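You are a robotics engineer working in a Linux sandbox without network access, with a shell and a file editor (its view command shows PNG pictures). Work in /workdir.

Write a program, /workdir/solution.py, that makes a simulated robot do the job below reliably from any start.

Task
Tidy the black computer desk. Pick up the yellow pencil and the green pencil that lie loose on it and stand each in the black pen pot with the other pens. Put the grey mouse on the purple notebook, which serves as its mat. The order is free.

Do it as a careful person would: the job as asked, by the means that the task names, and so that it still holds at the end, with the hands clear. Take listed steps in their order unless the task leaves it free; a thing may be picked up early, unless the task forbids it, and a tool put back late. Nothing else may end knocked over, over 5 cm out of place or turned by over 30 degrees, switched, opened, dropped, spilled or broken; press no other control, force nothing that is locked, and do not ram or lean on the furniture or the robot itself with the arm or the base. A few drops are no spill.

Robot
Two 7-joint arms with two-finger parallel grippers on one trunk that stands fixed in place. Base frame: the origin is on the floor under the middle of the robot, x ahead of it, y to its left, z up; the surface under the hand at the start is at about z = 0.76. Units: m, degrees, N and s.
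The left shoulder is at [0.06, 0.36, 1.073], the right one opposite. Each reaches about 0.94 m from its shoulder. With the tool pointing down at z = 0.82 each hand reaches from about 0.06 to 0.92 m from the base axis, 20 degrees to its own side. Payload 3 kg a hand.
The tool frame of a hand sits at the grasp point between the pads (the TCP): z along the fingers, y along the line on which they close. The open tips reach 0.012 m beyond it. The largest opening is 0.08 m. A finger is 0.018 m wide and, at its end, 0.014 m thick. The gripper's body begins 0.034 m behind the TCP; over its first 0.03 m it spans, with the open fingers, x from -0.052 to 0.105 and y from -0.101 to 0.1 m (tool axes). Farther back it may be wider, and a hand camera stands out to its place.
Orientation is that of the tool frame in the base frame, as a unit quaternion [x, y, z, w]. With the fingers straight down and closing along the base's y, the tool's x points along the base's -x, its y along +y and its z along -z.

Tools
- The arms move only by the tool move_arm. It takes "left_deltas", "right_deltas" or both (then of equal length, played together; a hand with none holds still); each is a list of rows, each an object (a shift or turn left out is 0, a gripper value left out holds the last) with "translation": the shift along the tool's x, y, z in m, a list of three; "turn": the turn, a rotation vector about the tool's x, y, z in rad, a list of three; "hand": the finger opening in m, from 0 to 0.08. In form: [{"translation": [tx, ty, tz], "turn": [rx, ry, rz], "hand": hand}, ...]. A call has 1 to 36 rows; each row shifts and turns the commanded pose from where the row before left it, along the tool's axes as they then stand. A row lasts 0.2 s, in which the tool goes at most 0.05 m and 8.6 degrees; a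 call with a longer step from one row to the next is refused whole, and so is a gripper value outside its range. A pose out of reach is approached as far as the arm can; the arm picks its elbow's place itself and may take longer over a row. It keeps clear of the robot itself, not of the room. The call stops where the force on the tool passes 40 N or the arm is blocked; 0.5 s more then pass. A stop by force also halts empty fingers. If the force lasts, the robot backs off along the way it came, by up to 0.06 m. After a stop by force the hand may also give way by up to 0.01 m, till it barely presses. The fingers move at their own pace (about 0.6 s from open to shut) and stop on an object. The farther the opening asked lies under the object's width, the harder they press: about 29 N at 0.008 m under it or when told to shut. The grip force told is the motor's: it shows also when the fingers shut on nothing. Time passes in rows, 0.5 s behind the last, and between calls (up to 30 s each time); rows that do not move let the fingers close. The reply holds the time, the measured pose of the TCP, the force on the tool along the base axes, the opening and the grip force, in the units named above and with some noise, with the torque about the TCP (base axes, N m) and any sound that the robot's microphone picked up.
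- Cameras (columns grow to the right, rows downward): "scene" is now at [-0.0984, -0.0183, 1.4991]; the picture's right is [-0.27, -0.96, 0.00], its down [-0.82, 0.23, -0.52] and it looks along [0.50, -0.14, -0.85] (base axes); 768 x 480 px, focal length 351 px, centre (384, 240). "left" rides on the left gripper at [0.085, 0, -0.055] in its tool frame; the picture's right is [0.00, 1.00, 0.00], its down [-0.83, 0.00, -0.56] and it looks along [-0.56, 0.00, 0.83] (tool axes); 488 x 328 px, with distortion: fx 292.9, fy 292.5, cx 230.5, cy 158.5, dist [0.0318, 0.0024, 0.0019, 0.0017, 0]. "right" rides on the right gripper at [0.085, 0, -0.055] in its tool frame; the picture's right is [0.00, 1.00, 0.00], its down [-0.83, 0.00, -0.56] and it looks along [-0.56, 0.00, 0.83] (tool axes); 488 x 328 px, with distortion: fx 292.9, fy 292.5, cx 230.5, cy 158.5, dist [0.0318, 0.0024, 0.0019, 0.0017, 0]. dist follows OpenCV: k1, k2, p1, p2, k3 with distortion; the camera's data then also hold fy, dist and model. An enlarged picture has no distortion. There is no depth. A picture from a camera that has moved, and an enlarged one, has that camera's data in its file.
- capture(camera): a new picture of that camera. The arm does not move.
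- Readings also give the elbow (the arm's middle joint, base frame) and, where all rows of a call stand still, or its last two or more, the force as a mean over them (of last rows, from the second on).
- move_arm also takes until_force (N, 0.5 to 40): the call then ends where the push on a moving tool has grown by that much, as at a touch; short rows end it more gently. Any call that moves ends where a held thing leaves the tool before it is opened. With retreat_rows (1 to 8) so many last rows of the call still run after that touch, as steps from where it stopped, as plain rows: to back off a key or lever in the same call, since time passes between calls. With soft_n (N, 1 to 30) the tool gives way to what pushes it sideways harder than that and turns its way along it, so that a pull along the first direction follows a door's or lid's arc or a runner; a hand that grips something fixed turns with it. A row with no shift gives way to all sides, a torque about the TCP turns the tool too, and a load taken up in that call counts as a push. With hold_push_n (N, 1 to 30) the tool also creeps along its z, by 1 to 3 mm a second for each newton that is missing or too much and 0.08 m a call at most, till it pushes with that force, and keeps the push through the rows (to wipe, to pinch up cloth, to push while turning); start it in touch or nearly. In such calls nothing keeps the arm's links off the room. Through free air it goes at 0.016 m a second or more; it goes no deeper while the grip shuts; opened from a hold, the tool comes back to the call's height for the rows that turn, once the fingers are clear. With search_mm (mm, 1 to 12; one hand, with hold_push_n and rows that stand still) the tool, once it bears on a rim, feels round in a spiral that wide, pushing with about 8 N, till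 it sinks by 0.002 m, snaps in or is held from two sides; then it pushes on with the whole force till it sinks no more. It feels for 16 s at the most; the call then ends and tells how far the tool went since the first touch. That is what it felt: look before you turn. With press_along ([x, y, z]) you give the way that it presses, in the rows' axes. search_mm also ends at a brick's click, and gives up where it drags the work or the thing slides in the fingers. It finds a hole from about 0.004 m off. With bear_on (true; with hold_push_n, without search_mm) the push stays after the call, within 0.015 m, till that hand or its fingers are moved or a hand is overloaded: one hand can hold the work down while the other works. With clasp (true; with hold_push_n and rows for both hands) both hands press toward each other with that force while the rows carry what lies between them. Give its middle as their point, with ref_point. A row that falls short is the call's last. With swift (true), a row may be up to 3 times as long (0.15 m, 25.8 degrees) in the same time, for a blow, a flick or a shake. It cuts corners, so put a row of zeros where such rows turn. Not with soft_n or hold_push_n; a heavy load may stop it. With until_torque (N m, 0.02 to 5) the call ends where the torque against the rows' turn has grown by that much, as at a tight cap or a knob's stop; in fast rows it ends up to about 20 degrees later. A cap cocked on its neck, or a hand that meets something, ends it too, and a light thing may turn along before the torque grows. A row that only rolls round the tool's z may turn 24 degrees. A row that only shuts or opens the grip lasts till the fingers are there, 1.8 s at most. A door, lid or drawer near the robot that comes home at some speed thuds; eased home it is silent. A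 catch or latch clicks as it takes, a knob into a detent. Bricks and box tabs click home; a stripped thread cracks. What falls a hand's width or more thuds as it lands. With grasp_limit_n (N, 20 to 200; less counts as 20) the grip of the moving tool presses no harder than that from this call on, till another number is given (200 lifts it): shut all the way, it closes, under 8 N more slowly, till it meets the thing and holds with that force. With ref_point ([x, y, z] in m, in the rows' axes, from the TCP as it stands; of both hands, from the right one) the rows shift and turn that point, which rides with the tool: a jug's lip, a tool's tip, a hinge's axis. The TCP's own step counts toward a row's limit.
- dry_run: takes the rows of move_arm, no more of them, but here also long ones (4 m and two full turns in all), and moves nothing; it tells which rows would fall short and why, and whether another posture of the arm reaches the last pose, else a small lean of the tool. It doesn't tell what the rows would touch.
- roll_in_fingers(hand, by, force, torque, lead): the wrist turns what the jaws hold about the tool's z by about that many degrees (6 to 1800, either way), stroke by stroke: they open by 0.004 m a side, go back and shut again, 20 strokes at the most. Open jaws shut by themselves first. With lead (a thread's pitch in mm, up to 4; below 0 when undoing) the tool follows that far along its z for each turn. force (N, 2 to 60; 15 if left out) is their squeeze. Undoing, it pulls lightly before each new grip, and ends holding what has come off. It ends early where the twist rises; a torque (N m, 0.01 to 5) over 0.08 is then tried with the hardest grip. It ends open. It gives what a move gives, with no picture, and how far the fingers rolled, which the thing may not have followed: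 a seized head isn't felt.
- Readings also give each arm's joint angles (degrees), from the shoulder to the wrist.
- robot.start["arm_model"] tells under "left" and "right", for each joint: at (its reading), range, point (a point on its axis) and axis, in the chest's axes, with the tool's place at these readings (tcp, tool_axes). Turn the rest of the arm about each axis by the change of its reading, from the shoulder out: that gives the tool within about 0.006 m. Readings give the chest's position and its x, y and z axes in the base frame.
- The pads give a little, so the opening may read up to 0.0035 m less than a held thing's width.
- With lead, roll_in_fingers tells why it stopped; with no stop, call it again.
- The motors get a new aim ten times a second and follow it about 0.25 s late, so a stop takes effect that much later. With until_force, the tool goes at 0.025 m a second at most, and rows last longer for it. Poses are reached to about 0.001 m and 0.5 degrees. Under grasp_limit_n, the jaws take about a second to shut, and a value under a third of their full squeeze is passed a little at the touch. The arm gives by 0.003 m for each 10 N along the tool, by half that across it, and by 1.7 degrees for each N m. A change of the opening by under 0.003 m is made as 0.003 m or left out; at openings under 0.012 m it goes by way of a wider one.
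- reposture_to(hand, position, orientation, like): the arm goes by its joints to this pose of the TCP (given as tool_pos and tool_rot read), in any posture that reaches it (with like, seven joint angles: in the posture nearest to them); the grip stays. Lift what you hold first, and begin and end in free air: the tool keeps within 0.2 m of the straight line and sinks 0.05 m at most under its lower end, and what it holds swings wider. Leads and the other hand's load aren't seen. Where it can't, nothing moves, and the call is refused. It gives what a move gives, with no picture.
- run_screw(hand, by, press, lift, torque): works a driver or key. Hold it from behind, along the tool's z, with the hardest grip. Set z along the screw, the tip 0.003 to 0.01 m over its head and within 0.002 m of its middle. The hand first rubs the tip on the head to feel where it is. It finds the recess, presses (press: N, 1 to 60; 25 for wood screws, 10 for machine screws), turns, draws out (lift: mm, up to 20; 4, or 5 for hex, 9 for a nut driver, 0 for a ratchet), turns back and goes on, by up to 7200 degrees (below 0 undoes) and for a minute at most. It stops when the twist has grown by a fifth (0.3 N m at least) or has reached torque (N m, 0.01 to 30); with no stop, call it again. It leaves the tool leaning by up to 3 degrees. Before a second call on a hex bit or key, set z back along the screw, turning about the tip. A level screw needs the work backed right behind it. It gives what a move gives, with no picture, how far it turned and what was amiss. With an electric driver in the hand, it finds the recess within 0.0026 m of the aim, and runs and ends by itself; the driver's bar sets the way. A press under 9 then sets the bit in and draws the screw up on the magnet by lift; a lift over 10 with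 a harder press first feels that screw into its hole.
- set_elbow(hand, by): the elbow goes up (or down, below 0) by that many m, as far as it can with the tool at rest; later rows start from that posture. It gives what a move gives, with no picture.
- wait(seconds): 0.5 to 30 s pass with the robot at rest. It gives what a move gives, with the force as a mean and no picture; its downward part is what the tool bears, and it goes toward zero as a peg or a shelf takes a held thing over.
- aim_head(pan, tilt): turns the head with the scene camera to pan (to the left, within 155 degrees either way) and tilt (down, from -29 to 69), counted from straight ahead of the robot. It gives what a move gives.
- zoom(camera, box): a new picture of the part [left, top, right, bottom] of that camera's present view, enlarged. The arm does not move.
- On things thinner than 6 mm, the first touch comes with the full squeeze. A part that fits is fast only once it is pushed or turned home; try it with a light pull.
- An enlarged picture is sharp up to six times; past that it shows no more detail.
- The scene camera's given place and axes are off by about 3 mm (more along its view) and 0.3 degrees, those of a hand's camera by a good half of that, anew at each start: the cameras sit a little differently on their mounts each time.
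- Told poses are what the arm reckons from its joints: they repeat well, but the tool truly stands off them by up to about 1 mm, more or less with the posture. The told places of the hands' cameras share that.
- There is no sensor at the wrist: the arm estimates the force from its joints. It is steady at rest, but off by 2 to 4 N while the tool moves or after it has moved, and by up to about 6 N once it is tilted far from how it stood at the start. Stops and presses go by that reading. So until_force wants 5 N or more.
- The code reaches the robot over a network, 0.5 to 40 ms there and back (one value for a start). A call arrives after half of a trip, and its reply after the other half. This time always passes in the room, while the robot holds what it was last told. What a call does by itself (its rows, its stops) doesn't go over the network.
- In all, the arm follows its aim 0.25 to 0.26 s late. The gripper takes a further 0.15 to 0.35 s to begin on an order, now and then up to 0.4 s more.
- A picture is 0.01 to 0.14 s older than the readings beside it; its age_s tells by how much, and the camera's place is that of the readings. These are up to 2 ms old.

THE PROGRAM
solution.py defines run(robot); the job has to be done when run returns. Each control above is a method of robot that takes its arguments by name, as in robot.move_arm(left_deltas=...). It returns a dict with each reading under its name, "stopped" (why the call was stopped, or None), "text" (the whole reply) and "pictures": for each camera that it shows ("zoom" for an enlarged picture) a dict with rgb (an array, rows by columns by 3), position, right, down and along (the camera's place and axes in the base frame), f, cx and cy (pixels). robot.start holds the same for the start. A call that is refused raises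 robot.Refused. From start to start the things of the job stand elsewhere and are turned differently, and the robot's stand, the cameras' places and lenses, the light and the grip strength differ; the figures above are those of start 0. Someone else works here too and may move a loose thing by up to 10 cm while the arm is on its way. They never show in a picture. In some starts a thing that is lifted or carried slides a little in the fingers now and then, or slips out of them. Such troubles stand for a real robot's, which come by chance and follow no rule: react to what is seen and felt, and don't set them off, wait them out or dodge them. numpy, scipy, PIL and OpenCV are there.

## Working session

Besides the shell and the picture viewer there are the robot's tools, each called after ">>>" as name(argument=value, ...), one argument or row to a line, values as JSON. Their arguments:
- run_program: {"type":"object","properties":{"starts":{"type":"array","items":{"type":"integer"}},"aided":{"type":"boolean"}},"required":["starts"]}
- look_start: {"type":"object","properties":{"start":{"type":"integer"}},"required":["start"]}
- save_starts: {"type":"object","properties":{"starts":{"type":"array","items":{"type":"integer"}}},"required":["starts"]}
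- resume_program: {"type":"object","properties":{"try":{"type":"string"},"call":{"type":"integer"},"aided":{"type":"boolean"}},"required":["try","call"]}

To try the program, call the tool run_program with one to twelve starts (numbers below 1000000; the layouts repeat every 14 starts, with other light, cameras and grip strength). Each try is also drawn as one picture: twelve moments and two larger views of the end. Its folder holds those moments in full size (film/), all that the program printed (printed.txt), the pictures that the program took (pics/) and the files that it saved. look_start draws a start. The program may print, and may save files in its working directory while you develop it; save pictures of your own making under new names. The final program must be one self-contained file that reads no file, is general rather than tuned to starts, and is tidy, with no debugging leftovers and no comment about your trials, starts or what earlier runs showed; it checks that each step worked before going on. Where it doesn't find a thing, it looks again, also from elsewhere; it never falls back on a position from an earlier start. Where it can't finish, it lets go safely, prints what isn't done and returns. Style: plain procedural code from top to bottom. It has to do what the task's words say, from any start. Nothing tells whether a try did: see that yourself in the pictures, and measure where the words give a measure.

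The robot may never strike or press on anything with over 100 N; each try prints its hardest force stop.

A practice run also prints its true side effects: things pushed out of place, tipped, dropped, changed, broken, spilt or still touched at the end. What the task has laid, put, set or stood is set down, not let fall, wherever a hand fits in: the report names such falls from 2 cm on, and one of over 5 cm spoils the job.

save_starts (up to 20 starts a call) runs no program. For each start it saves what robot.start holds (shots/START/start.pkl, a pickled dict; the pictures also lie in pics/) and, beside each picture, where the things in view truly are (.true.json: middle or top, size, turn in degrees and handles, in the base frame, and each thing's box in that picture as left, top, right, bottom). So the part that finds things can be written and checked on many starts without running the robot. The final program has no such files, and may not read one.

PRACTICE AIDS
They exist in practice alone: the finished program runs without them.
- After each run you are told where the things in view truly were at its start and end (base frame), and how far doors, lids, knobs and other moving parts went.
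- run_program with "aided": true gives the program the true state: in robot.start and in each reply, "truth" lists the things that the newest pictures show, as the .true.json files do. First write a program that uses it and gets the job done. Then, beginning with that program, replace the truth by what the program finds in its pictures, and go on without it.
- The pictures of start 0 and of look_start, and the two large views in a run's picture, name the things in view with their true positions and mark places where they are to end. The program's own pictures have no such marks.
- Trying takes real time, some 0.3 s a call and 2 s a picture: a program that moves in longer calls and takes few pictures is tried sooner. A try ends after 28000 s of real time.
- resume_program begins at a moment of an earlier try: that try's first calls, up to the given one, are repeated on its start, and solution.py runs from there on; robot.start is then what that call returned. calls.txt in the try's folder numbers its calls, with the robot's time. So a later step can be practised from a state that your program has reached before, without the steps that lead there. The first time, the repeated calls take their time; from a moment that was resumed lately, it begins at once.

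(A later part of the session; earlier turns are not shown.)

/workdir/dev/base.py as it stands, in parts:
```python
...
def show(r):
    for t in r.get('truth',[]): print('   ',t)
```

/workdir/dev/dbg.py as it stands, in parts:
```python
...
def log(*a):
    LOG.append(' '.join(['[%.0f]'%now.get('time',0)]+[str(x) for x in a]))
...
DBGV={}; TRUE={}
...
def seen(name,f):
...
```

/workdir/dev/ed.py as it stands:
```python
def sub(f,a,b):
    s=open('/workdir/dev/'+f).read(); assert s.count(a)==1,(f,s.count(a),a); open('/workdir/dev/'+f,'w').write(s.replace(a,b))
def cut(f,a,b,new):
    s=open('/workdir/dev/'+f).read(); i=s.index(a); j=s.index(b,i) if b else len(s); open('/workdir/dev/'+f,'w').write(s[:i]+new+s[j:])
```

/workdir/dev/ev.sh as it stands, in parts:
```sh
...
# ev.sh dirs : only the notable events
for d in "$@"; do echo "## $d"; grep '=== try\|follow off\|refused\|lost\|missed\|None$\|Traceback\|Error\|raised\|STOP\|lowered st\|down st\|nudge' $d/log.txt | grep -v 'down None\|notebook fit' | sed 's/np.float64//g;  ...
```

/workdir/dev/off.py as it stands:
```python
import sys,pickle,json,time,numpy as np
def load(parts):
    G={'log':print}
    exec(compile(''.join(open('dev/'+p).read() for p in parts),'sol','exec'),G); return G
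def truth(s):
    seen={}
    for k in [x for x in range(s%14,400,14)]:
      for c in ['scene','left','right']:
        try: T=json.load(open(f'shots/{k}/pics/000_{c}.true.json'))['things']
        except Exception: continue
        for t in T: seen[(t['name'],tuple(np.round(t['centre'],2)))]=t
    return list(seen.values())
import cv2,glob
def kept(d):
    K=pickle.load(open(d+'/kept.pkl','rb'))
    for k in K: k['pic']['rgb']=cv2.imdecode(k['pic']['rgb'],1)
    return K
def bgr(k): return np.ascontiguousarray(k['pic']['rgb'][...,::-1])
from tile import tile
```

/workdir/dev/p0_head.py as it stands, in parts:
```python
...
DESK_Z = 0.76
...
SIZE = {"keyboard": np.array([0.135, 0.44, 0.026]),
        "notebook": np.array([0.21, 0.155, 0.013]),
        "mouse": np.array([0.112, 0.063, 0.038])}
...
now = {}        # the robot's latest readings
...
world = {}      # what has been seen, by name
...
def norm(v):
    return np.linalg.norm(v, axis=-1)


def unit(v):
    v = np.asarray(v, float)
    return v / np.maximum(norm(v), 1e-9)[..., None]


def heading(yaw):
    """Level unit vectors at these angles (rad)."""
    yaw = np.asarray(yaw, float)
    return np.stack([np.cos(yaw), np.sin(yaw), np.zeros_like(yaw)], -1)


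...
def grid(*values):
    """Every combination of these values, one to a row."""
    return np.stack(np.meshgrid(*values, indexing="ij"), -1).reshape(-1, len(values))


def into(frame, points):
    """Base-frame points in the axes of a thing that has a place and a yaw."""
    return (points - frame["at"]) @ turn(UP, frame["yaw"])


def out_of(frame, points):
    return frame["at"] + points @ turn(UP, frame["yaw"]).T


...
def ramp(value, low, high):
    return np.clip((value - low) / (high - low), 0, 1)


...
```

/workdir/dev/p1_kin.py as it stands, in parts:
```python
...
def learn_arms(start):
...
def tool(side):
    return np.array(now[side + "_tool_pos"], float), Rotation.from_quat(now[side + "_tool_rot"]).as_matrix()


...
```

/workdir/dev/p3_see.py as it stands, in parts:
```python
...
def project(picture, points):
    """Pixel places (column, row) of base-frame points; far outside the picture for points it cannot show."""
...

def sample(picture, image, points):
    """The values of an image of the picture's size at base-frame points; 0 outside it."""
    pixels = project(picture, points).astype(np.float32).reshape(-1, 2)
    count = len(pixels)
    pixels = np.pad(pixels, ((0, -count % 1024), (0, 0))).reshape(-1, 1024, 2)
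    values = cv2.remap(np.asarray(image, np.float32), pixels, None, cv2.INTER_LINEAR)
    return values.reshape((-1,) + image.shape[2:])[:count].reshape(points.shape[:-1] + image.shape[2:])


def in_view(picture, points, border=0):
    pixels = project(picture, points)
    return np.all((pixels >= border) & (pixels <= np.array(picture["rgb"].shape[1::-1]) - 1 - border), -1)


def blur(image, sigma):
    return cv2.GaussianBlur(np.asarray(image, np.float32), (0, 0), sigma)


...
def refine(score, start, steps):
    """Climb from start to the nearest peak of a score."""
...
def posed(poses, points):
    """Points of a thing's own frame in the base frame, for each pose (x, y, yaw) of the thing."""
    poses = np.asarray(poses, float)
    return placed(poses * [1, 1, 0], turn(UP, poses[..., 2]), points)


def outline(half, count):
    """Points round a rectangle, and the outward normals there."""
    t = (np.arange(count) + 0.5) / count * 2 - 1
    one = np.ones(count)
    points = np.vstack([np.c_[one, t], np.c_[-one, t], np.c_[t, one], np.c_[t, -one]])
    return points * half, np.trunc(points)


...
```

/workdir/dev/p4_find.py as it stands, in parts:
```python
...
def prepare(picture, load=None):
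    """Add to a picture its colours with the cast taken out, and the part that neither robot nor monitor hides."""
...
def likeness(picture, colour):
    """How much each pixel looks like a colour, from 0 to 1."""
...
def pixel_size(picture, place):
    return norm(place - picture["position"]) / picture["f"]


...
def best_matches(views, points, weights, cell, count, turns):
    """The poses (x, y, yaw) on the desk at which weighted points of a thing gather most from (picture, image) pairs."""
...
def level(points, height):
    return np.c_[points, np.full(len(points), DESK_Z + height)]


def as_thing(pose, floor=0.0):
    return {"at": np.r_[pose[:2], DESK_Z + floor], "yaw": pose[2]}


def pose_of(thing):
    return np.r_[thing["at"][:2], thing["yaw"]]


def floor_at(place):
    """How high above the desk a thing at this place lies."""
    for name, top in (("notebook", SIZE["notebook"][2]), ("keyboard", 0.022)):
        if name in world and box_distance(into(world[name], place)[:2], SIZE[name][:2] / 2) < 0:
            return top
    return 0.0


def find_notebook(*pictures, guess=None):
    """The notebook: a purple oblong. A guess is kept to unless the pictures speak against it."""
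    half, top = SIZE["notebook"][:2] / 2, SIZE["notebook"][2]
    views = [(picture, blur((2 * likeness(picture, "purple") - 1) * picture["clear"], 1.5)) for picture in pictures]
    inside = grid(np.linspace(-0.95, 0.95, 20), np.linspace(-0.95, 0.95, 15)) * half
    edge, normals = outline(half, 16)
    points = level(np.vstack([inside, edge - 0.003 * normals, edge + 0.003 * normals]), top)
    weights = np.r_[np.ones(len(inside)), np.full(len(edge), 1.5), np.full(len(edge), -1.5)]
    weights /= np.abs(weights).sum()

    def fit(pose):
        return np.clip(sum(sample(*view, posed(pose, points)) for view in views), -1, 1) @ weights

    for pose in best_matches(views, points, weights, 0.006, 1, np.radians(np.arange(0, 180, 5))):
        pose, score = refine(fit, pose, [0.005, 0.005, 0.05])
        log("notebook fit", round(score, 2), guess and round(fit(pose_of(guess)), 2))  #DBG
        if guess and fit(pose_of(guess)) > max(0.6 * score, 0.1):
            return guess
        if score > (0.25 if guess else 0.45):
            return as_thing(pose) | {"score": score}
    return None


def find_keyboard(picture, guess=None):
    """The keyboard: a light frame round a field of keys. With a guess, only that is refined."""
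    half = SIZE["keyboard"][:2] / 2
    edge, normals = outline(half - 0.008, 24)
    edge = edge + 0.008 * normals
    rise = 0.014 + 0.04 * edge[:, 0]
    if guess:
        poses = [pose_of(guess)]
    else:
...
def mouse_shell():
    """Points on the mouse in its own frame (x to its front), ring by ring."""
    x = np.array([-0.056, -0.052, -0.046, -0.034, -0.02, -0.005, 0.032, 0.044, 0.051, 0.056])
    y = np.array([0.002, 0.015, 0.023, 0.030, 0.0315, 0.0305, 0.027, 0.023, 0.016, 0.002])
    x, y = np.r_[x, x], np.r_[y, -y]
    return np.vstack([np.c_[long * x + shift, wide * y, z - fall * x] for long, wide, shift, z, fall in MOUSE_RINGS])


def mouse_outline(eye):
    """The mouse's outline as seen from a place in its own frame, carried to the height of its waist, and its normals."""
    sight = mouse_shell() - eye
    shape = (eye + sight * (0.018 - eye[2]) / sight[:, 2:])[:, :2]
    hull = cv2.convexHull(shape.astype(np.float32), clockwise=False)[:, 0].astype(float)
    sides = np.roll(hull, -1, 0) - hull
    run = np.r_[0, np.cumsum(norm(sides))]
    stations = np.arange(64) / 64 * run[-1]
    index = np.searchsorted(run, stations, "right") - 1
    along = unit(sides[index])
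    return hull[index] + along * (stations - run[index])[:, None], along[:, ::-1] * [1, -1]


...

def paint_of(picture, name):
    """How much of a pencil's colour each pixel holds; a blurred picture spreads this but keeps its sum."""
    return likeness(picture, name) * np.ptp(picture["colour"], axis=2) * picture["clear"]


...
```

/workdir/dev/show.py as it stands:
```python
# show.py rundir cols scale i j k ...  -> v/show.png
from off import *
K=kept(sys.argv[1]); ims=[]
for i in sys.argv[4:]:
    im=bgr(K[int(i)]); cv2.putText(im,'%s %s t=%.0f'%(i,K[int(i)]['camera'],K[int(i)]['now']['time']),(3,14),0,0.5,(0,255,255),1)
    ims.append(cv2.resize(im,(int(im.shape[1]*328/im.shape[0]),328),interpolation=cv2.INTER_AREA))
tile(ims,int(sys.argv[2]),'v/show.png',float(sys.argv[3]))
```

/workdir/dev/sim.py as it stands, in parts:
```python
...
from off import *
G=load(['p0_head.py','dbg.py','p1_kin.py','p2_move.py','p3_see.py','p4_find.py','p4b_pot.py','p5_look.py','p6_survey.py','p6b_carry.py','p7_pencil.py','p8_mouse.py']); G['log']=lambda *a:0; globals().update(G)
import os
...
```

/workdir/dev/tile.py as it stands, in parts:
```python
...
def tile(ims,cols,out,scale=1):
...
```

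View /workdir/runs/023_start19/film.png

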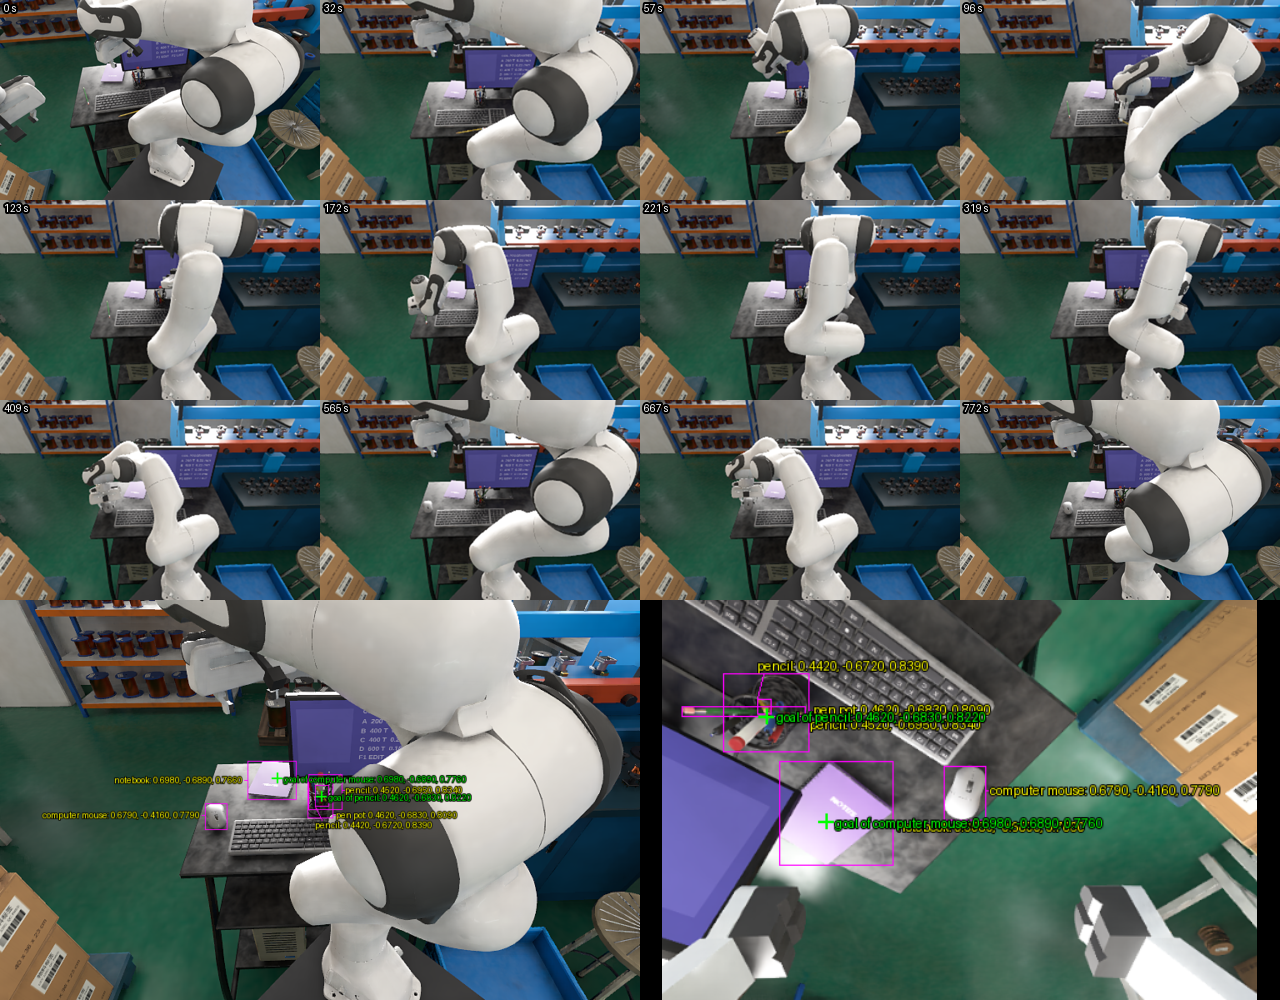

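```bash
cd /workdir; grep -B1 'seen mouse\|seen notebook' runs/023_start19/log.txt | grep -v '^--' | cut -c1-100 | awk '/ pic /{p=$0;next} {print p" | "$0}' | grep -v 'notebook fit' | awk 'NR>8' | head -24; sed -n '/^\[634\]/,$p' runs/023_start19/log.txt | sed 's/np.float64//g' | cut -c1-160
```

```text
[28] pic 8 right  | [28] seen mouse [ 0.172 -0.738  0.76 ] 0.99 err [-1  2] yaw 0 tilt 0
[28] pic 8 right  | [274] seen notebook [ 0.698 -0.686  0.76 ] 0.78 err [0 3] yaw 1 tilt 0
[286] pic 44 right  | [286] seen mouse [ 0.174 -0.739  0.76 ] 1.16 err [1 1] yaw -1 tilt 0
[294] pic 45 right  | [294] seen mouse [ 0.171 -0.726  0.76 ] 0.61 err [-2 14] yaw -9 tilt 0
[294] pic 45 right  | [341] seen notebook [ 0.697 -0.686  0.76 ] 0.86 err [-1  3] yaw 1 tilt 0
[352] pic 47 right  | [352] seen mouse [ 0.163 -0.752  0.76 ] 1.16 err [1 1] yaw -0 tilt 0
[361] pic 48 right  | [361] seen mouse [ 0.16  -0.738  0.76 ] 0.73 err [-2 15] yaw -5 tilt 0
[361] pic 48 right  | [428] seen notebook [ 0.698 -0.686  0.76 ] 0.84 err [0 3] yaw 1 tilt 0
[430] pic 50 right  | [430] seen mouse [ 0.685 -0.419  0.76 ] 1.17 err [-2  2] yaw -1 tilt 0
[435] pic 51 right  | [435] seen mouse None
[438] pic 52 right  | [438] seen mouse [ 0.686 -0.422  0.76 ] 1.18 err [-1 -1] yaw -1 tilt 0
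[442] pic 53 right  | [442] seen mouse None
[446] pic 54 right  | [446] seen mouse [ 0.686 -0.421  0.76 ] 1.18 err [-1  0] yaw -1 tilt 0
[450] pic 55 right  | [450] seen mouse None
[450] pic 55 right  | [465] seen notebook [ 0.698 -0.686  0.76 ] 0.85 err [0 3] yaw 1 tilt 0
[468] pic 57 right  | [468] seen mouse [ 0.686 -0.419  0.76 ] 1.17 err [-1  2] yaw -1 tilt 0
[473] pic 58 right  | [473] seen mouse None
[477] pic 59 right  | [477] seen mouse [ 0.686 -0.422  0.76 ] 1.18 err [-1 -1] yaw -1 tilt 0
[481] pic 60 right  | [481] seen mouse None
[484] pic 61 right  | [484] seen mouse [ 0.687 -0.422  0.76 ] 1.18 err [ 0 -1] yaw -1 tilt 0
[488] pic 62 right  | [488] seen mouse None
[488] pic 62 right  | [498] seen notebook [ 0.698 -0.686  0.76 ] 0.85 err [0 3] yaw 1 tilt 0
[501] pic 64 right  | [501] seen mouse [ 0.686 -0.42   0.76 ] 1.17 err [-1  1] yaw -1 tilt 0
[507] pic 65 right  | [507] seen mouse None
[634] === try mouse
[634] path right [((0.4), 0, 2)]
[637] mouse plan [(100, 'left', [3.9, 3.9, 3.9, 3.9, 3.9, 3.9, 3.9, 3.9, 3.9]), ((3.3), 'right', [4.0, 2.9, 7.0, 2.3, 5.1, 1.6, 3.7, 1.4, 2.6])]
[637] path right [((1.8), 0, 2)]
[642] pic 91 right 
[642] notebook fit 0.86 None
[642] seen notebook [ 0.699 -0.686  0.76 ] 0.86 err [1 3] yaw 1 tilt 0
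[644] path right [((1.4), 0, 1)]
[645] pic 92 right 
[645] seen mouse [ 0.685 -0.42   0.76 ] 1.18 err [-2  1] yaw -1 tilt 0
[645] path right [((3.3), 0, 2)]
[652] pic 93 right 
[652] seen mouse [ 0.684 -0.418  0.76 ] 0.76 err [-3  3] yaw -7 tilt 0
[656] down None
[658] shut 0.0627 36.3
[660] path right [((5.8), 0, 20), ((6.6), 1, 18), ((7.4), 2, 20), ((34.4), 3, 19), ((8.0), 4, 20), ((9.4), 5, 20)]
[686] pic 94 right 
[686] pic 95 scene 
[686] notebook fit 0.2 0.07
[686] inhand mouse true [-8.1  1.9  3.8] model [-4.4  0.7 -0.4] w 0.0627 tilt 0 z [0.803, 0.841]
[686] seen notebook None
[686] path right [((32.6), 0, 13), ((34.4), 1, 12), ((39.6), 4, 13), ((39.3), 5, 11)]
[704] pic 96 right 
[704] notebook fit 0.62 None
[704] seen notebook [ 0.699 -0.685  0.76 ] 0.62 err [1 4] yaw 0 tilt 0
[704] path right [((35.6), 0, 13), ((34.9), 1, 10), ((33.4), 2, 14), ((35.0), 3, 16), ((72.1), 4, 13), ((64.6), 5, 14)]
[724] pic 97 right 
[724] pic 98 scene 
[724] notebook fit 0.26 0.15
[724] inhand mouse true [-8.1  2.5  4.1] model [-4.4  0.7 -0.4] w 0.0627 tilt 1 z [0.803, 0.841]
[724] seen notebook [ 0.672 -0.693  0.76 ] 0.26 err [-26  -4] yaw -30 tilt 0
[724] path right [((2.8), 0, 3)]
[727] pic 99 right 
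[727] pic 100 scene 
[727] notebook fit 0.22 0.08
[727] inhand mouse true [-7.7  1.6  4.1] model [-4.4  0.7 -0.4] w 0.0627 tilt 0 z [0.802, 0.841]
[727] seen notebook None
[727] path right [((72.3), 0, 13), ((64.9), 1, 13), ((34.8), 3, 10), ((70.3), 5, 14)]
[744] pic 101 right 
[744] notebook fit 0.55 None
[744] seen notebook [ 0.699 -0.684  0.76 ] 0.55 err [1 5] yaw 1 tilt 0
[744] path right [((42.2), 0, 11), ((40.8), 1, 10), ((67.8), 2, 12), ((41.3), 3, 14)]
[764] touch 6 stopped in row 11 (right hand): the forc [0.2 0.4 3.4] [-2.6, 0.0, 0.1]
[767] path right [((0.6), 0, 3)]
```

```bash
cd /workdir; python3 dev/show.py runs/023_start19 4 0.8 45 48 51 93 94 95 96 97
```

```text
(no output)
```

View /workdir/v/show.png

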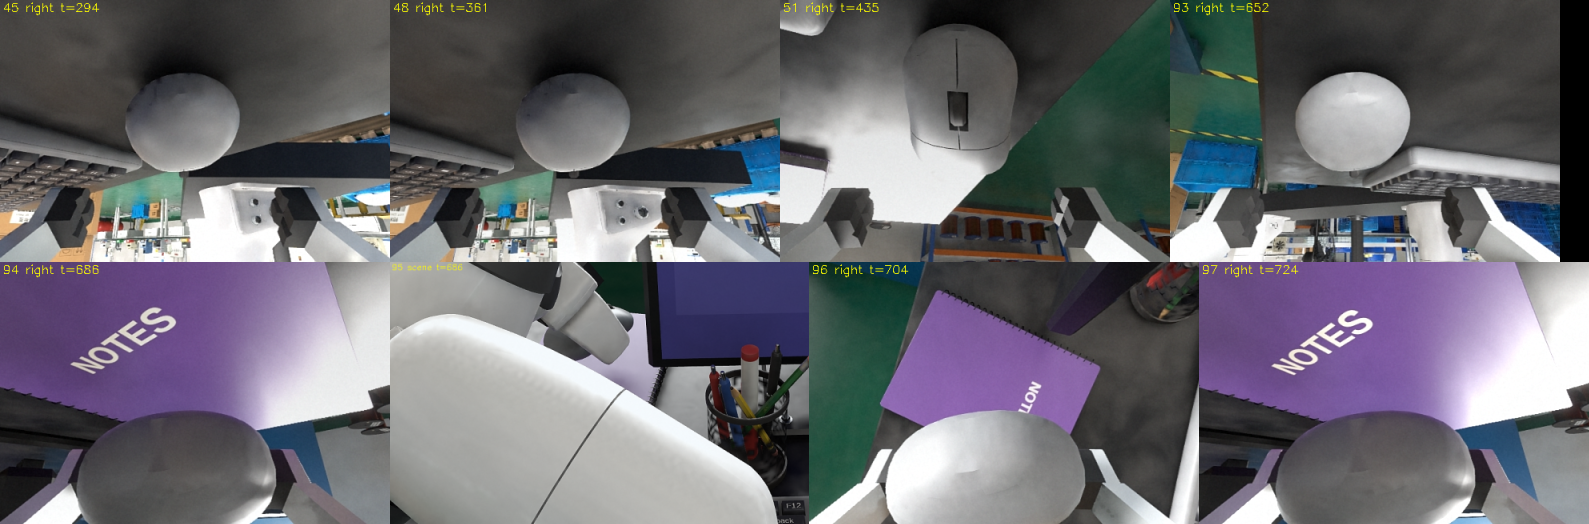

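```bash
cd /workdir/dev; python3 - <<'EOF'
from ed import *
cut('p3_see.py','def sample(','def in_view(','''def pick(image, pixels):
    """The values of an image at pixel places; 0 outside it."""
    flat = pixels.astype(np.float32).reshape(-1, 2)
    rows = np.pad(flat, ((0, -len(flat) % 1024), (0, 0))).reshape(-1, 1024, 2)
    values = cv2.remap(np.asarray(image, np.float32), rows, None, cv2.INTER_LINEAR)
    return values.reshape((-1,) + image.shape[2:])[:len(flat)].reshape(pixels.shape[:-1] + image.shape[2:])


def sample(picture, image, points):
    """The values of an image of the picture's size at base-frame points."""
    return pick(image, project(picture, points))


''')
cut('p4_find.py','def mouse_outline(','def paint_of(','''def hull_outline(points):
    """Evenly spaced places round the hull of points in a plane, and the outward normals there."""
    hull = cv2.convexHull(points.astype(np.float32), clockwise=False)[:, 0].astype(float)
    sides = np.roll(hull, -1, 0) - hull
    run = np.r_[0, np.cumsum(norm(sides))]
    stations = np.arange(64) / 64 * run[-1]
    index = np.searchsorted(run[:-1], stations, "right") - 1
    along = unit(sides[index])
    return hull[index] + along * (stations - run[index])[:, None], along[:, ::-1] * [1, -1]


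def mouse_edge(picture, image, mouse, reach):
    """The step in an image across the outline of a mouse, the step along it, and where that outline shows."""
    edge, normals = hull_outline(project(picture, out_of(mouse, mouse_shell())))
    normals = normals * reach / pixel_size(picture, mouse["at"])
    pairs = edge + np.array([-normals, normals, normals[:, ::-1] * [1, -1], normals[:, ::-1] * [-1, 1]])
    values = pick(image, pairs)
    return values[0] - values[1], values[2] - values[3], pick(picture["clear"], pairs[:2]).min(0)


def find_mouse(picture):
    """The mouse: a smooth grey oval with a dark wheel."""
    grey = picture["light"] - 1.2 * ramp(picture["hsv"][1], 0.12, 0.3)

    def fit(mouse, reach):
        across, _, clear = mouse_edge(picture, grey, mouse, reach)
        return np.mean(np.tanh(across / 0.3) * clear)

    def looks(mouse):
        """Credit for a dark wheel, less what the shell lacks in evenness."""
        shell = sample(picture, grey, out_of(mouse, grid(np.linspace(-0.04, 0, 9), np.linspace(-0.014, 0.014, 7), [0.034])))
        wheel = sample(picture, picture["light"], out_of(mouse, grid(np.linspace(0.022, 0.036, 5), [-0.002, 0, 0.002], [0.03])))
        return 0.3 * np.clip(np.median(shell) - np.percentile(wheel, 20), 0, 0.6) - 2 * max(np.std(shell) - 0.12, 0)

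    edge, normals = hull_outline(mouse_shell()[:, :2])
    points = level(np.vstack([edge * 0.8, edge * 0.5, edge + 0.008 * normals, edge + 0.014 * normals]), 0.022)
    relative = np.clip(grey - np.median(picture["light"]), -0.2, 0.9) * picture["clear"]
    matches = best_matches([(picture, relative)], points, np.repeat([1, -1], 2 * len(edge)), 0.004, 4, np.radians(np.arange(0, 180, 10)))
    best = {"score": 0.66}
    for pose in [match + [0, 0, flip] for match in matches for flip in (0, np.pi)]:
        for reach in (0.006, 0.002):
            floor = floor_at(as_thing(pose)["at"])
            pose, score = refine(lambda x: fit(as_thing(x, floor), reach), pose, [reach, reach, 25 * reach])
        mouse = as_thing(pose, floor)
        best = max(best, mouse | {"score": score + looks(mouse)}, key=lambda found: found["score"])
    return best if "at" in best else None


def mouse_still_there(picture):
    """Whether a close picture shows the mouse's outline, light on dark or dark on glare, where it was last seen."""
    mouse, scores = world["mouse"], []
    steps = np.linspace(-0.004, 0.004, 5)
    for change in grid(steps, steps, [-0.05, 0, 0.05]):
        across, along, clear = mouse_edge(picture, picture["light"], as_thing(pose_of(mouse) + change, mouse["at"][2] - DESK_Z), 0.0015)
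        across = np.abs(ndimage.uniform_filter1d(across, 5, mode="wrap"))
        along = ndimage.uniform_filter1d(np.abs(along), 3, mode="wrap")
        scores.append(np.sum(np.maximum(across - along, 0) / (across + along + 0.05) * clear) / max(clear.sum(), 24))
    log("mouse there", round(max(scores), 2)); DBGV["m"] = max(scores)  #DBG
    return max(scores) > 0.3


''')
EOF
cat > t23.py <<'EOF'
# mouse finder / close check over kept pictures with truth
from off import *
G=load(['p0_head.py','dbg.py','p1_kin.py','p2_move.py','p3_see.py','p4_find.py','p4b_pot.py','p5_look.py','p6_survey.py']); G['log']=lambda *a:0; globals().update(G)
R=np.random.default_rng(1); POS=[];NEG=[];ERR=[]
for d in sorted(glob.glob('runs/014_*')+glob.glob('runs/02[1-9]_*')):
    try: K=kept(d)
    except Exception: continue
    s=int(d.split('start')[1]); learn_arms(pickle.load(open(f'shots/{s%14}/start.pkl','rb')))
    L=open(d+'/log.txt').read().split('\n'); used=[int(a.split()[2]) for a,b in zip(L,L[1:]) if ' pic ' in a and ('seen mouse' in b or 'mouse there' in b)]
    for i in used[:14]:
        k=K[i]; T=[t for t in k['truth'] or [] if t['name']=='computer mouse' and t['tilt']<5]
        if not T: continue
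        t=T[0]; now.update(k['now']); world.clear(); world.update(k['world']); p=prepare(dict(k['pic']))
        m={'at':np.r_[t['centre'][:2],t['foot_top_z'][0]],'yaw':np.radians(t['yaw']+90)}; dist=norm(p['position']-m['at'])
        if dist<0.2:
            world['mouse']={'at':m['at']+np.r_[R.normal(0,0.002,2),0],'yaw':m['yaw']+R.normal(0,0.03)}; mouse_still_there(p); POS.append((round(DBGV['m'],2),d[5:],i))
            for _ in range(4):
                r=R.uniform(0.02,0.08); world['mouse']={'at':m['at']+r*heading(R.uniform(0,7)),'yaw':m['yaw']}; mouse_still_there(p); NEG.append((round(DBGV['m'],2),round(r,3),d[5:],i))
        elif 'far' in sys.argv and in_view(p,out_of(m,mouse_shell())).all():
            f=find_mouse(p)
            if not f: print('miss',d,i,round(dist,2)); continue
            e=into(m,f['at'])[:2]*1000; y=(np.degrees(f['yaw']-m['yaw'])+180)%360-180; ERR.append((*e,y,f['score']))
            if norm(e)>5 or abs(y)>4: print('off',d,i,round(dist,2),e.round(),round(y))
print(len(POS),[(float(a),b,c) for a,b,c in sorted(POS)[:8]],np.median([p[0] for p in POS])); print([(float(a),b,c,d) for a,b,c,d in sorted(NEG)[-8:]],np.median([p[0] for p in NEG]))
if ERR: print(len(ERR),np.median(ERR,0).round(2),np.std(ERR,0).round(2),np.min(ERR,0)[3])
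EOF
cd ..; time python3 dev/t23.py far
```

```text
miss runs/014_start5 7 0.53
39 [(0.25, '014_start0', 65), (0.25, '014_start0', 69), (0.25999999046325684, '014_start0', 67), (0.3799999952316284, '023_start19', 58), (0.4000000059604645, '023_start19', 51), (0.44999998807907104, '023_start19', 53), (0.47999998927116394, '014_start6', 48), (0.49000000953674316, '021_start8', 40)] 0.63
[(0.2800000011920929, 0.028, '014_start0', 67), (0.2800000011920929, 0.046, '023_start19', 48), (0.30000001192092896, 0.072, '021_start5', 38), (0.3100000023841858, 0.026, '021_start11', 44), (0.3100000023841858, 0.049, '021_start9', 43), (0.33000001311302185, 0.027, '014_start5', 53), (0.3700000047683716, 0.023, '021_start5', 82), (0.38999998569488525, 0.02, '014_start5', 44)] 0.15
66 [ 0.47 -0.35 -0.61  1.15] [1.41 1.63 0.61 0.04] 1.0312372595071793
real	0m40.863s
user	0m47.479s
sys	0m0.375s
```

```bash
cd /workdir; cat > dev/t24.py <<'EOF'
from off import *
G=load(['p0_head.py','dbg.py','p1_kin.py','p2_move.py','p3_see.py','p4_find.py','p4b_pot.py','p5_look.py','p6_survey.py']); G['log']=lambda *a:0; globals().update(G)
ims=[]
for d,i in (('014_start0',65),('023_start19',58),('014_start6',48),('021_start8',40),('023_start19',48),('014_start5',7),('021_start11',44),('014_start5',44)):
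    k=kept('runs/'+d)[i]; t=[t for t in k['truth'] or [] if t['name']=='computer mouse'][0]
    m={'at':np.r_[t['centre'][:2],t['foot_top_z'][0]],'yaw':np.radians(t['yaw']+90)}; im=bgr(k); print(t)
    for q in hull_outline(project(k['pic'],out_of(m,mouse_shell())))[0]: cv2.circle(im,tuple(q.round().astype(int).tolist()),1,(0,0,255),-1)
    ims.append(im)
tile(ims,4,'v/show.png',0.8)
EOF
python3 dev/t24.py
```

```text
{'name': 'computer mouse', 'centre': [0.406, -0.498, 0.779], 'size': [0.063, 0.112, 0.038], 'yaw': -103.0, 'tilt': 0, 'foot_top_z': [0.76, 0.798]}
{'name': 'computer mouse', 'centre': [0.687, -0.421, 0.779], 'size': [0.063, 0.112, 0.038], 'yaw': 64.0, 'tilt': 0, 'foot_top_z': [0.76, 0.798]}
{'name': 'computer mouse', 'centre': [0.592, 0.069, 0.779], 'size': [0.063, 0.112, 0.038], 'yaw': -89.0, 'tilt': 0, 'foot_top_z': [0.76, 0.798]}
{'name': 'computer mouse', 'centre': [0.459, -0.41, 0.779], 'size': [0.063, 0.112, 0.038], 'yaw': 39.0, 'tilt': 0, 'foot_top_z': [0.76, 0.798]}
{'name': 'computer mouse', 'centre': [0.162, -0.753, 0.779], 'size': [0.063, 0.112, 0.038], 'yaw': 7.0, 'tilt': 0, 'foot_top_z': [0.76, 0.798]}
{'name': 'computer mouse', 'centre': [0.173, -0.74, 0.779], 'size': [0.063, 0.112, 0.038], 'yaw': 2.0, 'tilt': 0, 'foot_top_z': [0.76, 0.798]}
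{'name': 'computer mouse', 'centre': [0.589, -0.462, 0.779], 'size': [0.063, 0.112, 0.038], 'yaw': 88.0, 'tilt': 0, 'foot_top_z': [0.76, 0.798]}
{'name': 'computer mouse', 'centre': [0.173, -0.74, 0.779], 'size': [0.063, 0.112, 0.038], 'yaw': 2.0, 'tilt': 0, 'foot_top_z': [0.76, 0.798]}
```

View /workdir/v/show.png

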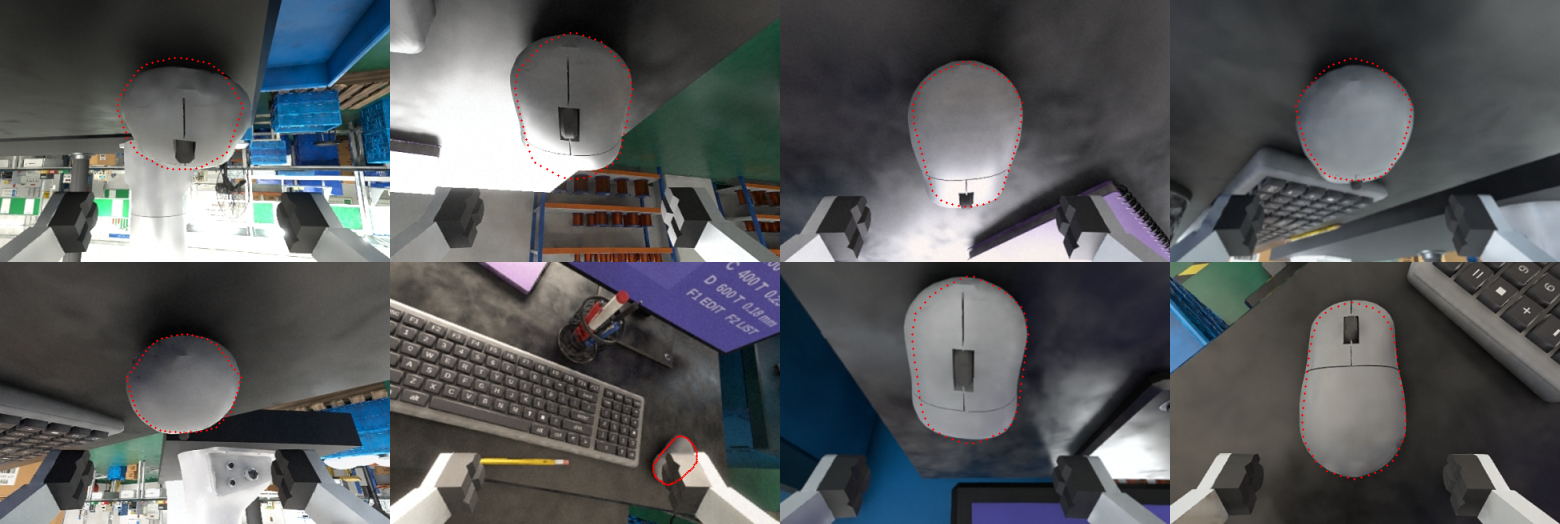

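```bash
cd /workdir/dev; python3 - <<'EOF'
from ed import *
sub('p4_find.py','return max(scores) > 0.3','return max(scores) > 0.42')
cut('p4_find.py','def find_notebook(','def find_keyboard(','''def find_notebook(*pictures, guess=None):
    """The notebook: a purple oblong. A guess is kept to unless the pictures speak against it."""
    half, top = SIZE["notebook"][:2] / 2, SIZE["notebook"][2]
    views = []
    for picture in pictures:
        purple, glare = likeness(picture, "purple"), ramp(picture["hsv"][2], 0.55, 0.75)
        views.append((picture, blur((purple - (1 - purple) * (1 - glare)) * picture["clear"], 1.5)))
    inside = grid(np.linspace(-0.95, 0.95, 20), np.linspace(-0.95, 0.95, 15)) * half
    edge, normals = outline(half, 16)
    points = level(np.vstack([inside, edge - 0.003 * normals, edge + 0.003 * normals]), top)
    weights = np.r_[np.ones(len(inside)), np.full(len(edge), 1.5), np.full(len(edge), -1.5)]
    weights /= np.abs(weights).sum()

    def fit(pose):
        return np.clip(sum(sample(*view, posed(pose, points)) for view in views), -1, 1) @ weights

    for pose in best_matches(views, points, weights, 0.006, 1, np.radians(np.arange(0, 180, 5))):
        pose, score = refine(fit, pose, [0.005, 0.005, 0.05])
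        log("notebook fit", round(score, 2), guess and round(fit(pose_of(guess)), 2)); DBGV["n"] = score, guess and fit(pose_of(guess))  #DBG
        if score > (max(0.2, fit(pose_of(guess)) + 0.15) if guess else 0.45):
            return as_thing(pose) | {"score": score}
    return guess


''')
EOF
cat > t25.py <<'EOF'
from off import *
G=load(['p0_head.py','dbg.py','p1_kin.py','p2_move.py','p3_see.py','p4_find.py','p4b_pot.py','p5_look.py','p6_survey.py']); G['log']=lambda *a:0; globals().update(G)
R=np.random.default_rng(1)
for d in sorted(glob.glob('runs/014_*')+glob.glob('runs/02[1-9]_*')):
    try: K=kept(d)
    except Exception: continue
    s=int(d.split('start')[1]); learn_arms(pickle.load(open(f'shots/{s%14}/start.pkl','rb')))
    L=open(d+'/log.txt').read().split('\n'); used=[int(a.split()[2]) for a,b,c in zip(L,L[1:],L[2:]) if ' pic ' in a and ' pic ' in b and 'notebook fit' in c]
    for i in used[:3]:
        k=K[i]; T=[t for kk in K[:i+2] for t in kk['truth'] or [] if t['name']=='notebook']; t=T[-1]
        now.update(k['now']); world.clear(); world.update(k['world']); side=k['camera']
        if side=='scene': continue
        p0,R0=tool(side); tm=[t for kk in K[:i+2] for t in kk['truth'] or [] if t['name']=='computer mouse'][-1]
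        ld={'side':side,'points':(out_of({'at':np.r_[tm['centre'][:2],tm['foot_top_z'][0]],'yaw':np.radians(tm['yaw']+90)},mouse_shell()[::2])-p0)@R0}
        P=[prepare(dict(K[j]['pic']),ld) for j in (i,i+1)]
        m={'at':np.r_[t['centre'][:2],DESK_Z],'yaw':np.radians(t['yaw']+90)}
        g={'at':m['at']+np.r_[R.normal(0,0.003,2),0],'yaw':m['yaw']+R.normal(0,0.02)}; f=find_notebook(*P,guess=g); o='%s %d keep %s %.2f %.2f |'%(d[5:],i,f is g,*DBGV['n'])
        for r in (0.03,0.05,0.08):
            g={'at':m['at']+r*heading(R.uniform(0,7)),'yaw':m['yaw']}; f=find_notebook(*P,guess=g); o+=' %s'%('KEPT' if f is g else '%.0f'%(1000*norm(f['at']-m['at'])))
        print(o)
EOF
cd ..; python3 dev/t25.py
```

```text
014_start0 76 keep False 0.61 0.41 | 9 9 9
014_start3 41 keep False 0.48 0.32 | 10 10 10
014_start3 43 keep True 0.44 0.30 | 10 10 10
014_start4 84 keep True 0.49 0.42 | 3 3 3
014_start5 66 keep False 0.44 0.23 | 3 3 3
014_start6 49 keep False 0.60 0.29 | 13 13 13
014_start7 39 keep True 0.33 0.29 | 1 1 1
021_start1 58 keep True 0.52 0.42 | 4 4 4
021_start10 46 keep False 0.51 0.32 | 24 24 24
021_start11 45 keep False 0.41 0.21 | 12 12 12
021_start12 45 keep True 0.50 0.41 | 4 4 4
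021_start2 39 keep True 0.53 0.39 | 5 5 5
021_start8 41 keep True 0.44 0.41 | 3 3 3
021_start9 44 keep True 0.49 0.37 | 8 8 8
021_start9 49 keep False 0.42 0.22 | 9 9 9
021_start9 51 keep True 0.40 0.30 | 9 9 9
023_start19 94 keep True 0.30 0.21 | KEPT 41 41
023_start19 97 keep True 0.32 0.20 | KEPT 20 20
023_start19 99 keep True 0.25 0.19 | KEPT KEPT 46
023_start5 52 keep True 0.54 0.49 | 23 23 23
```

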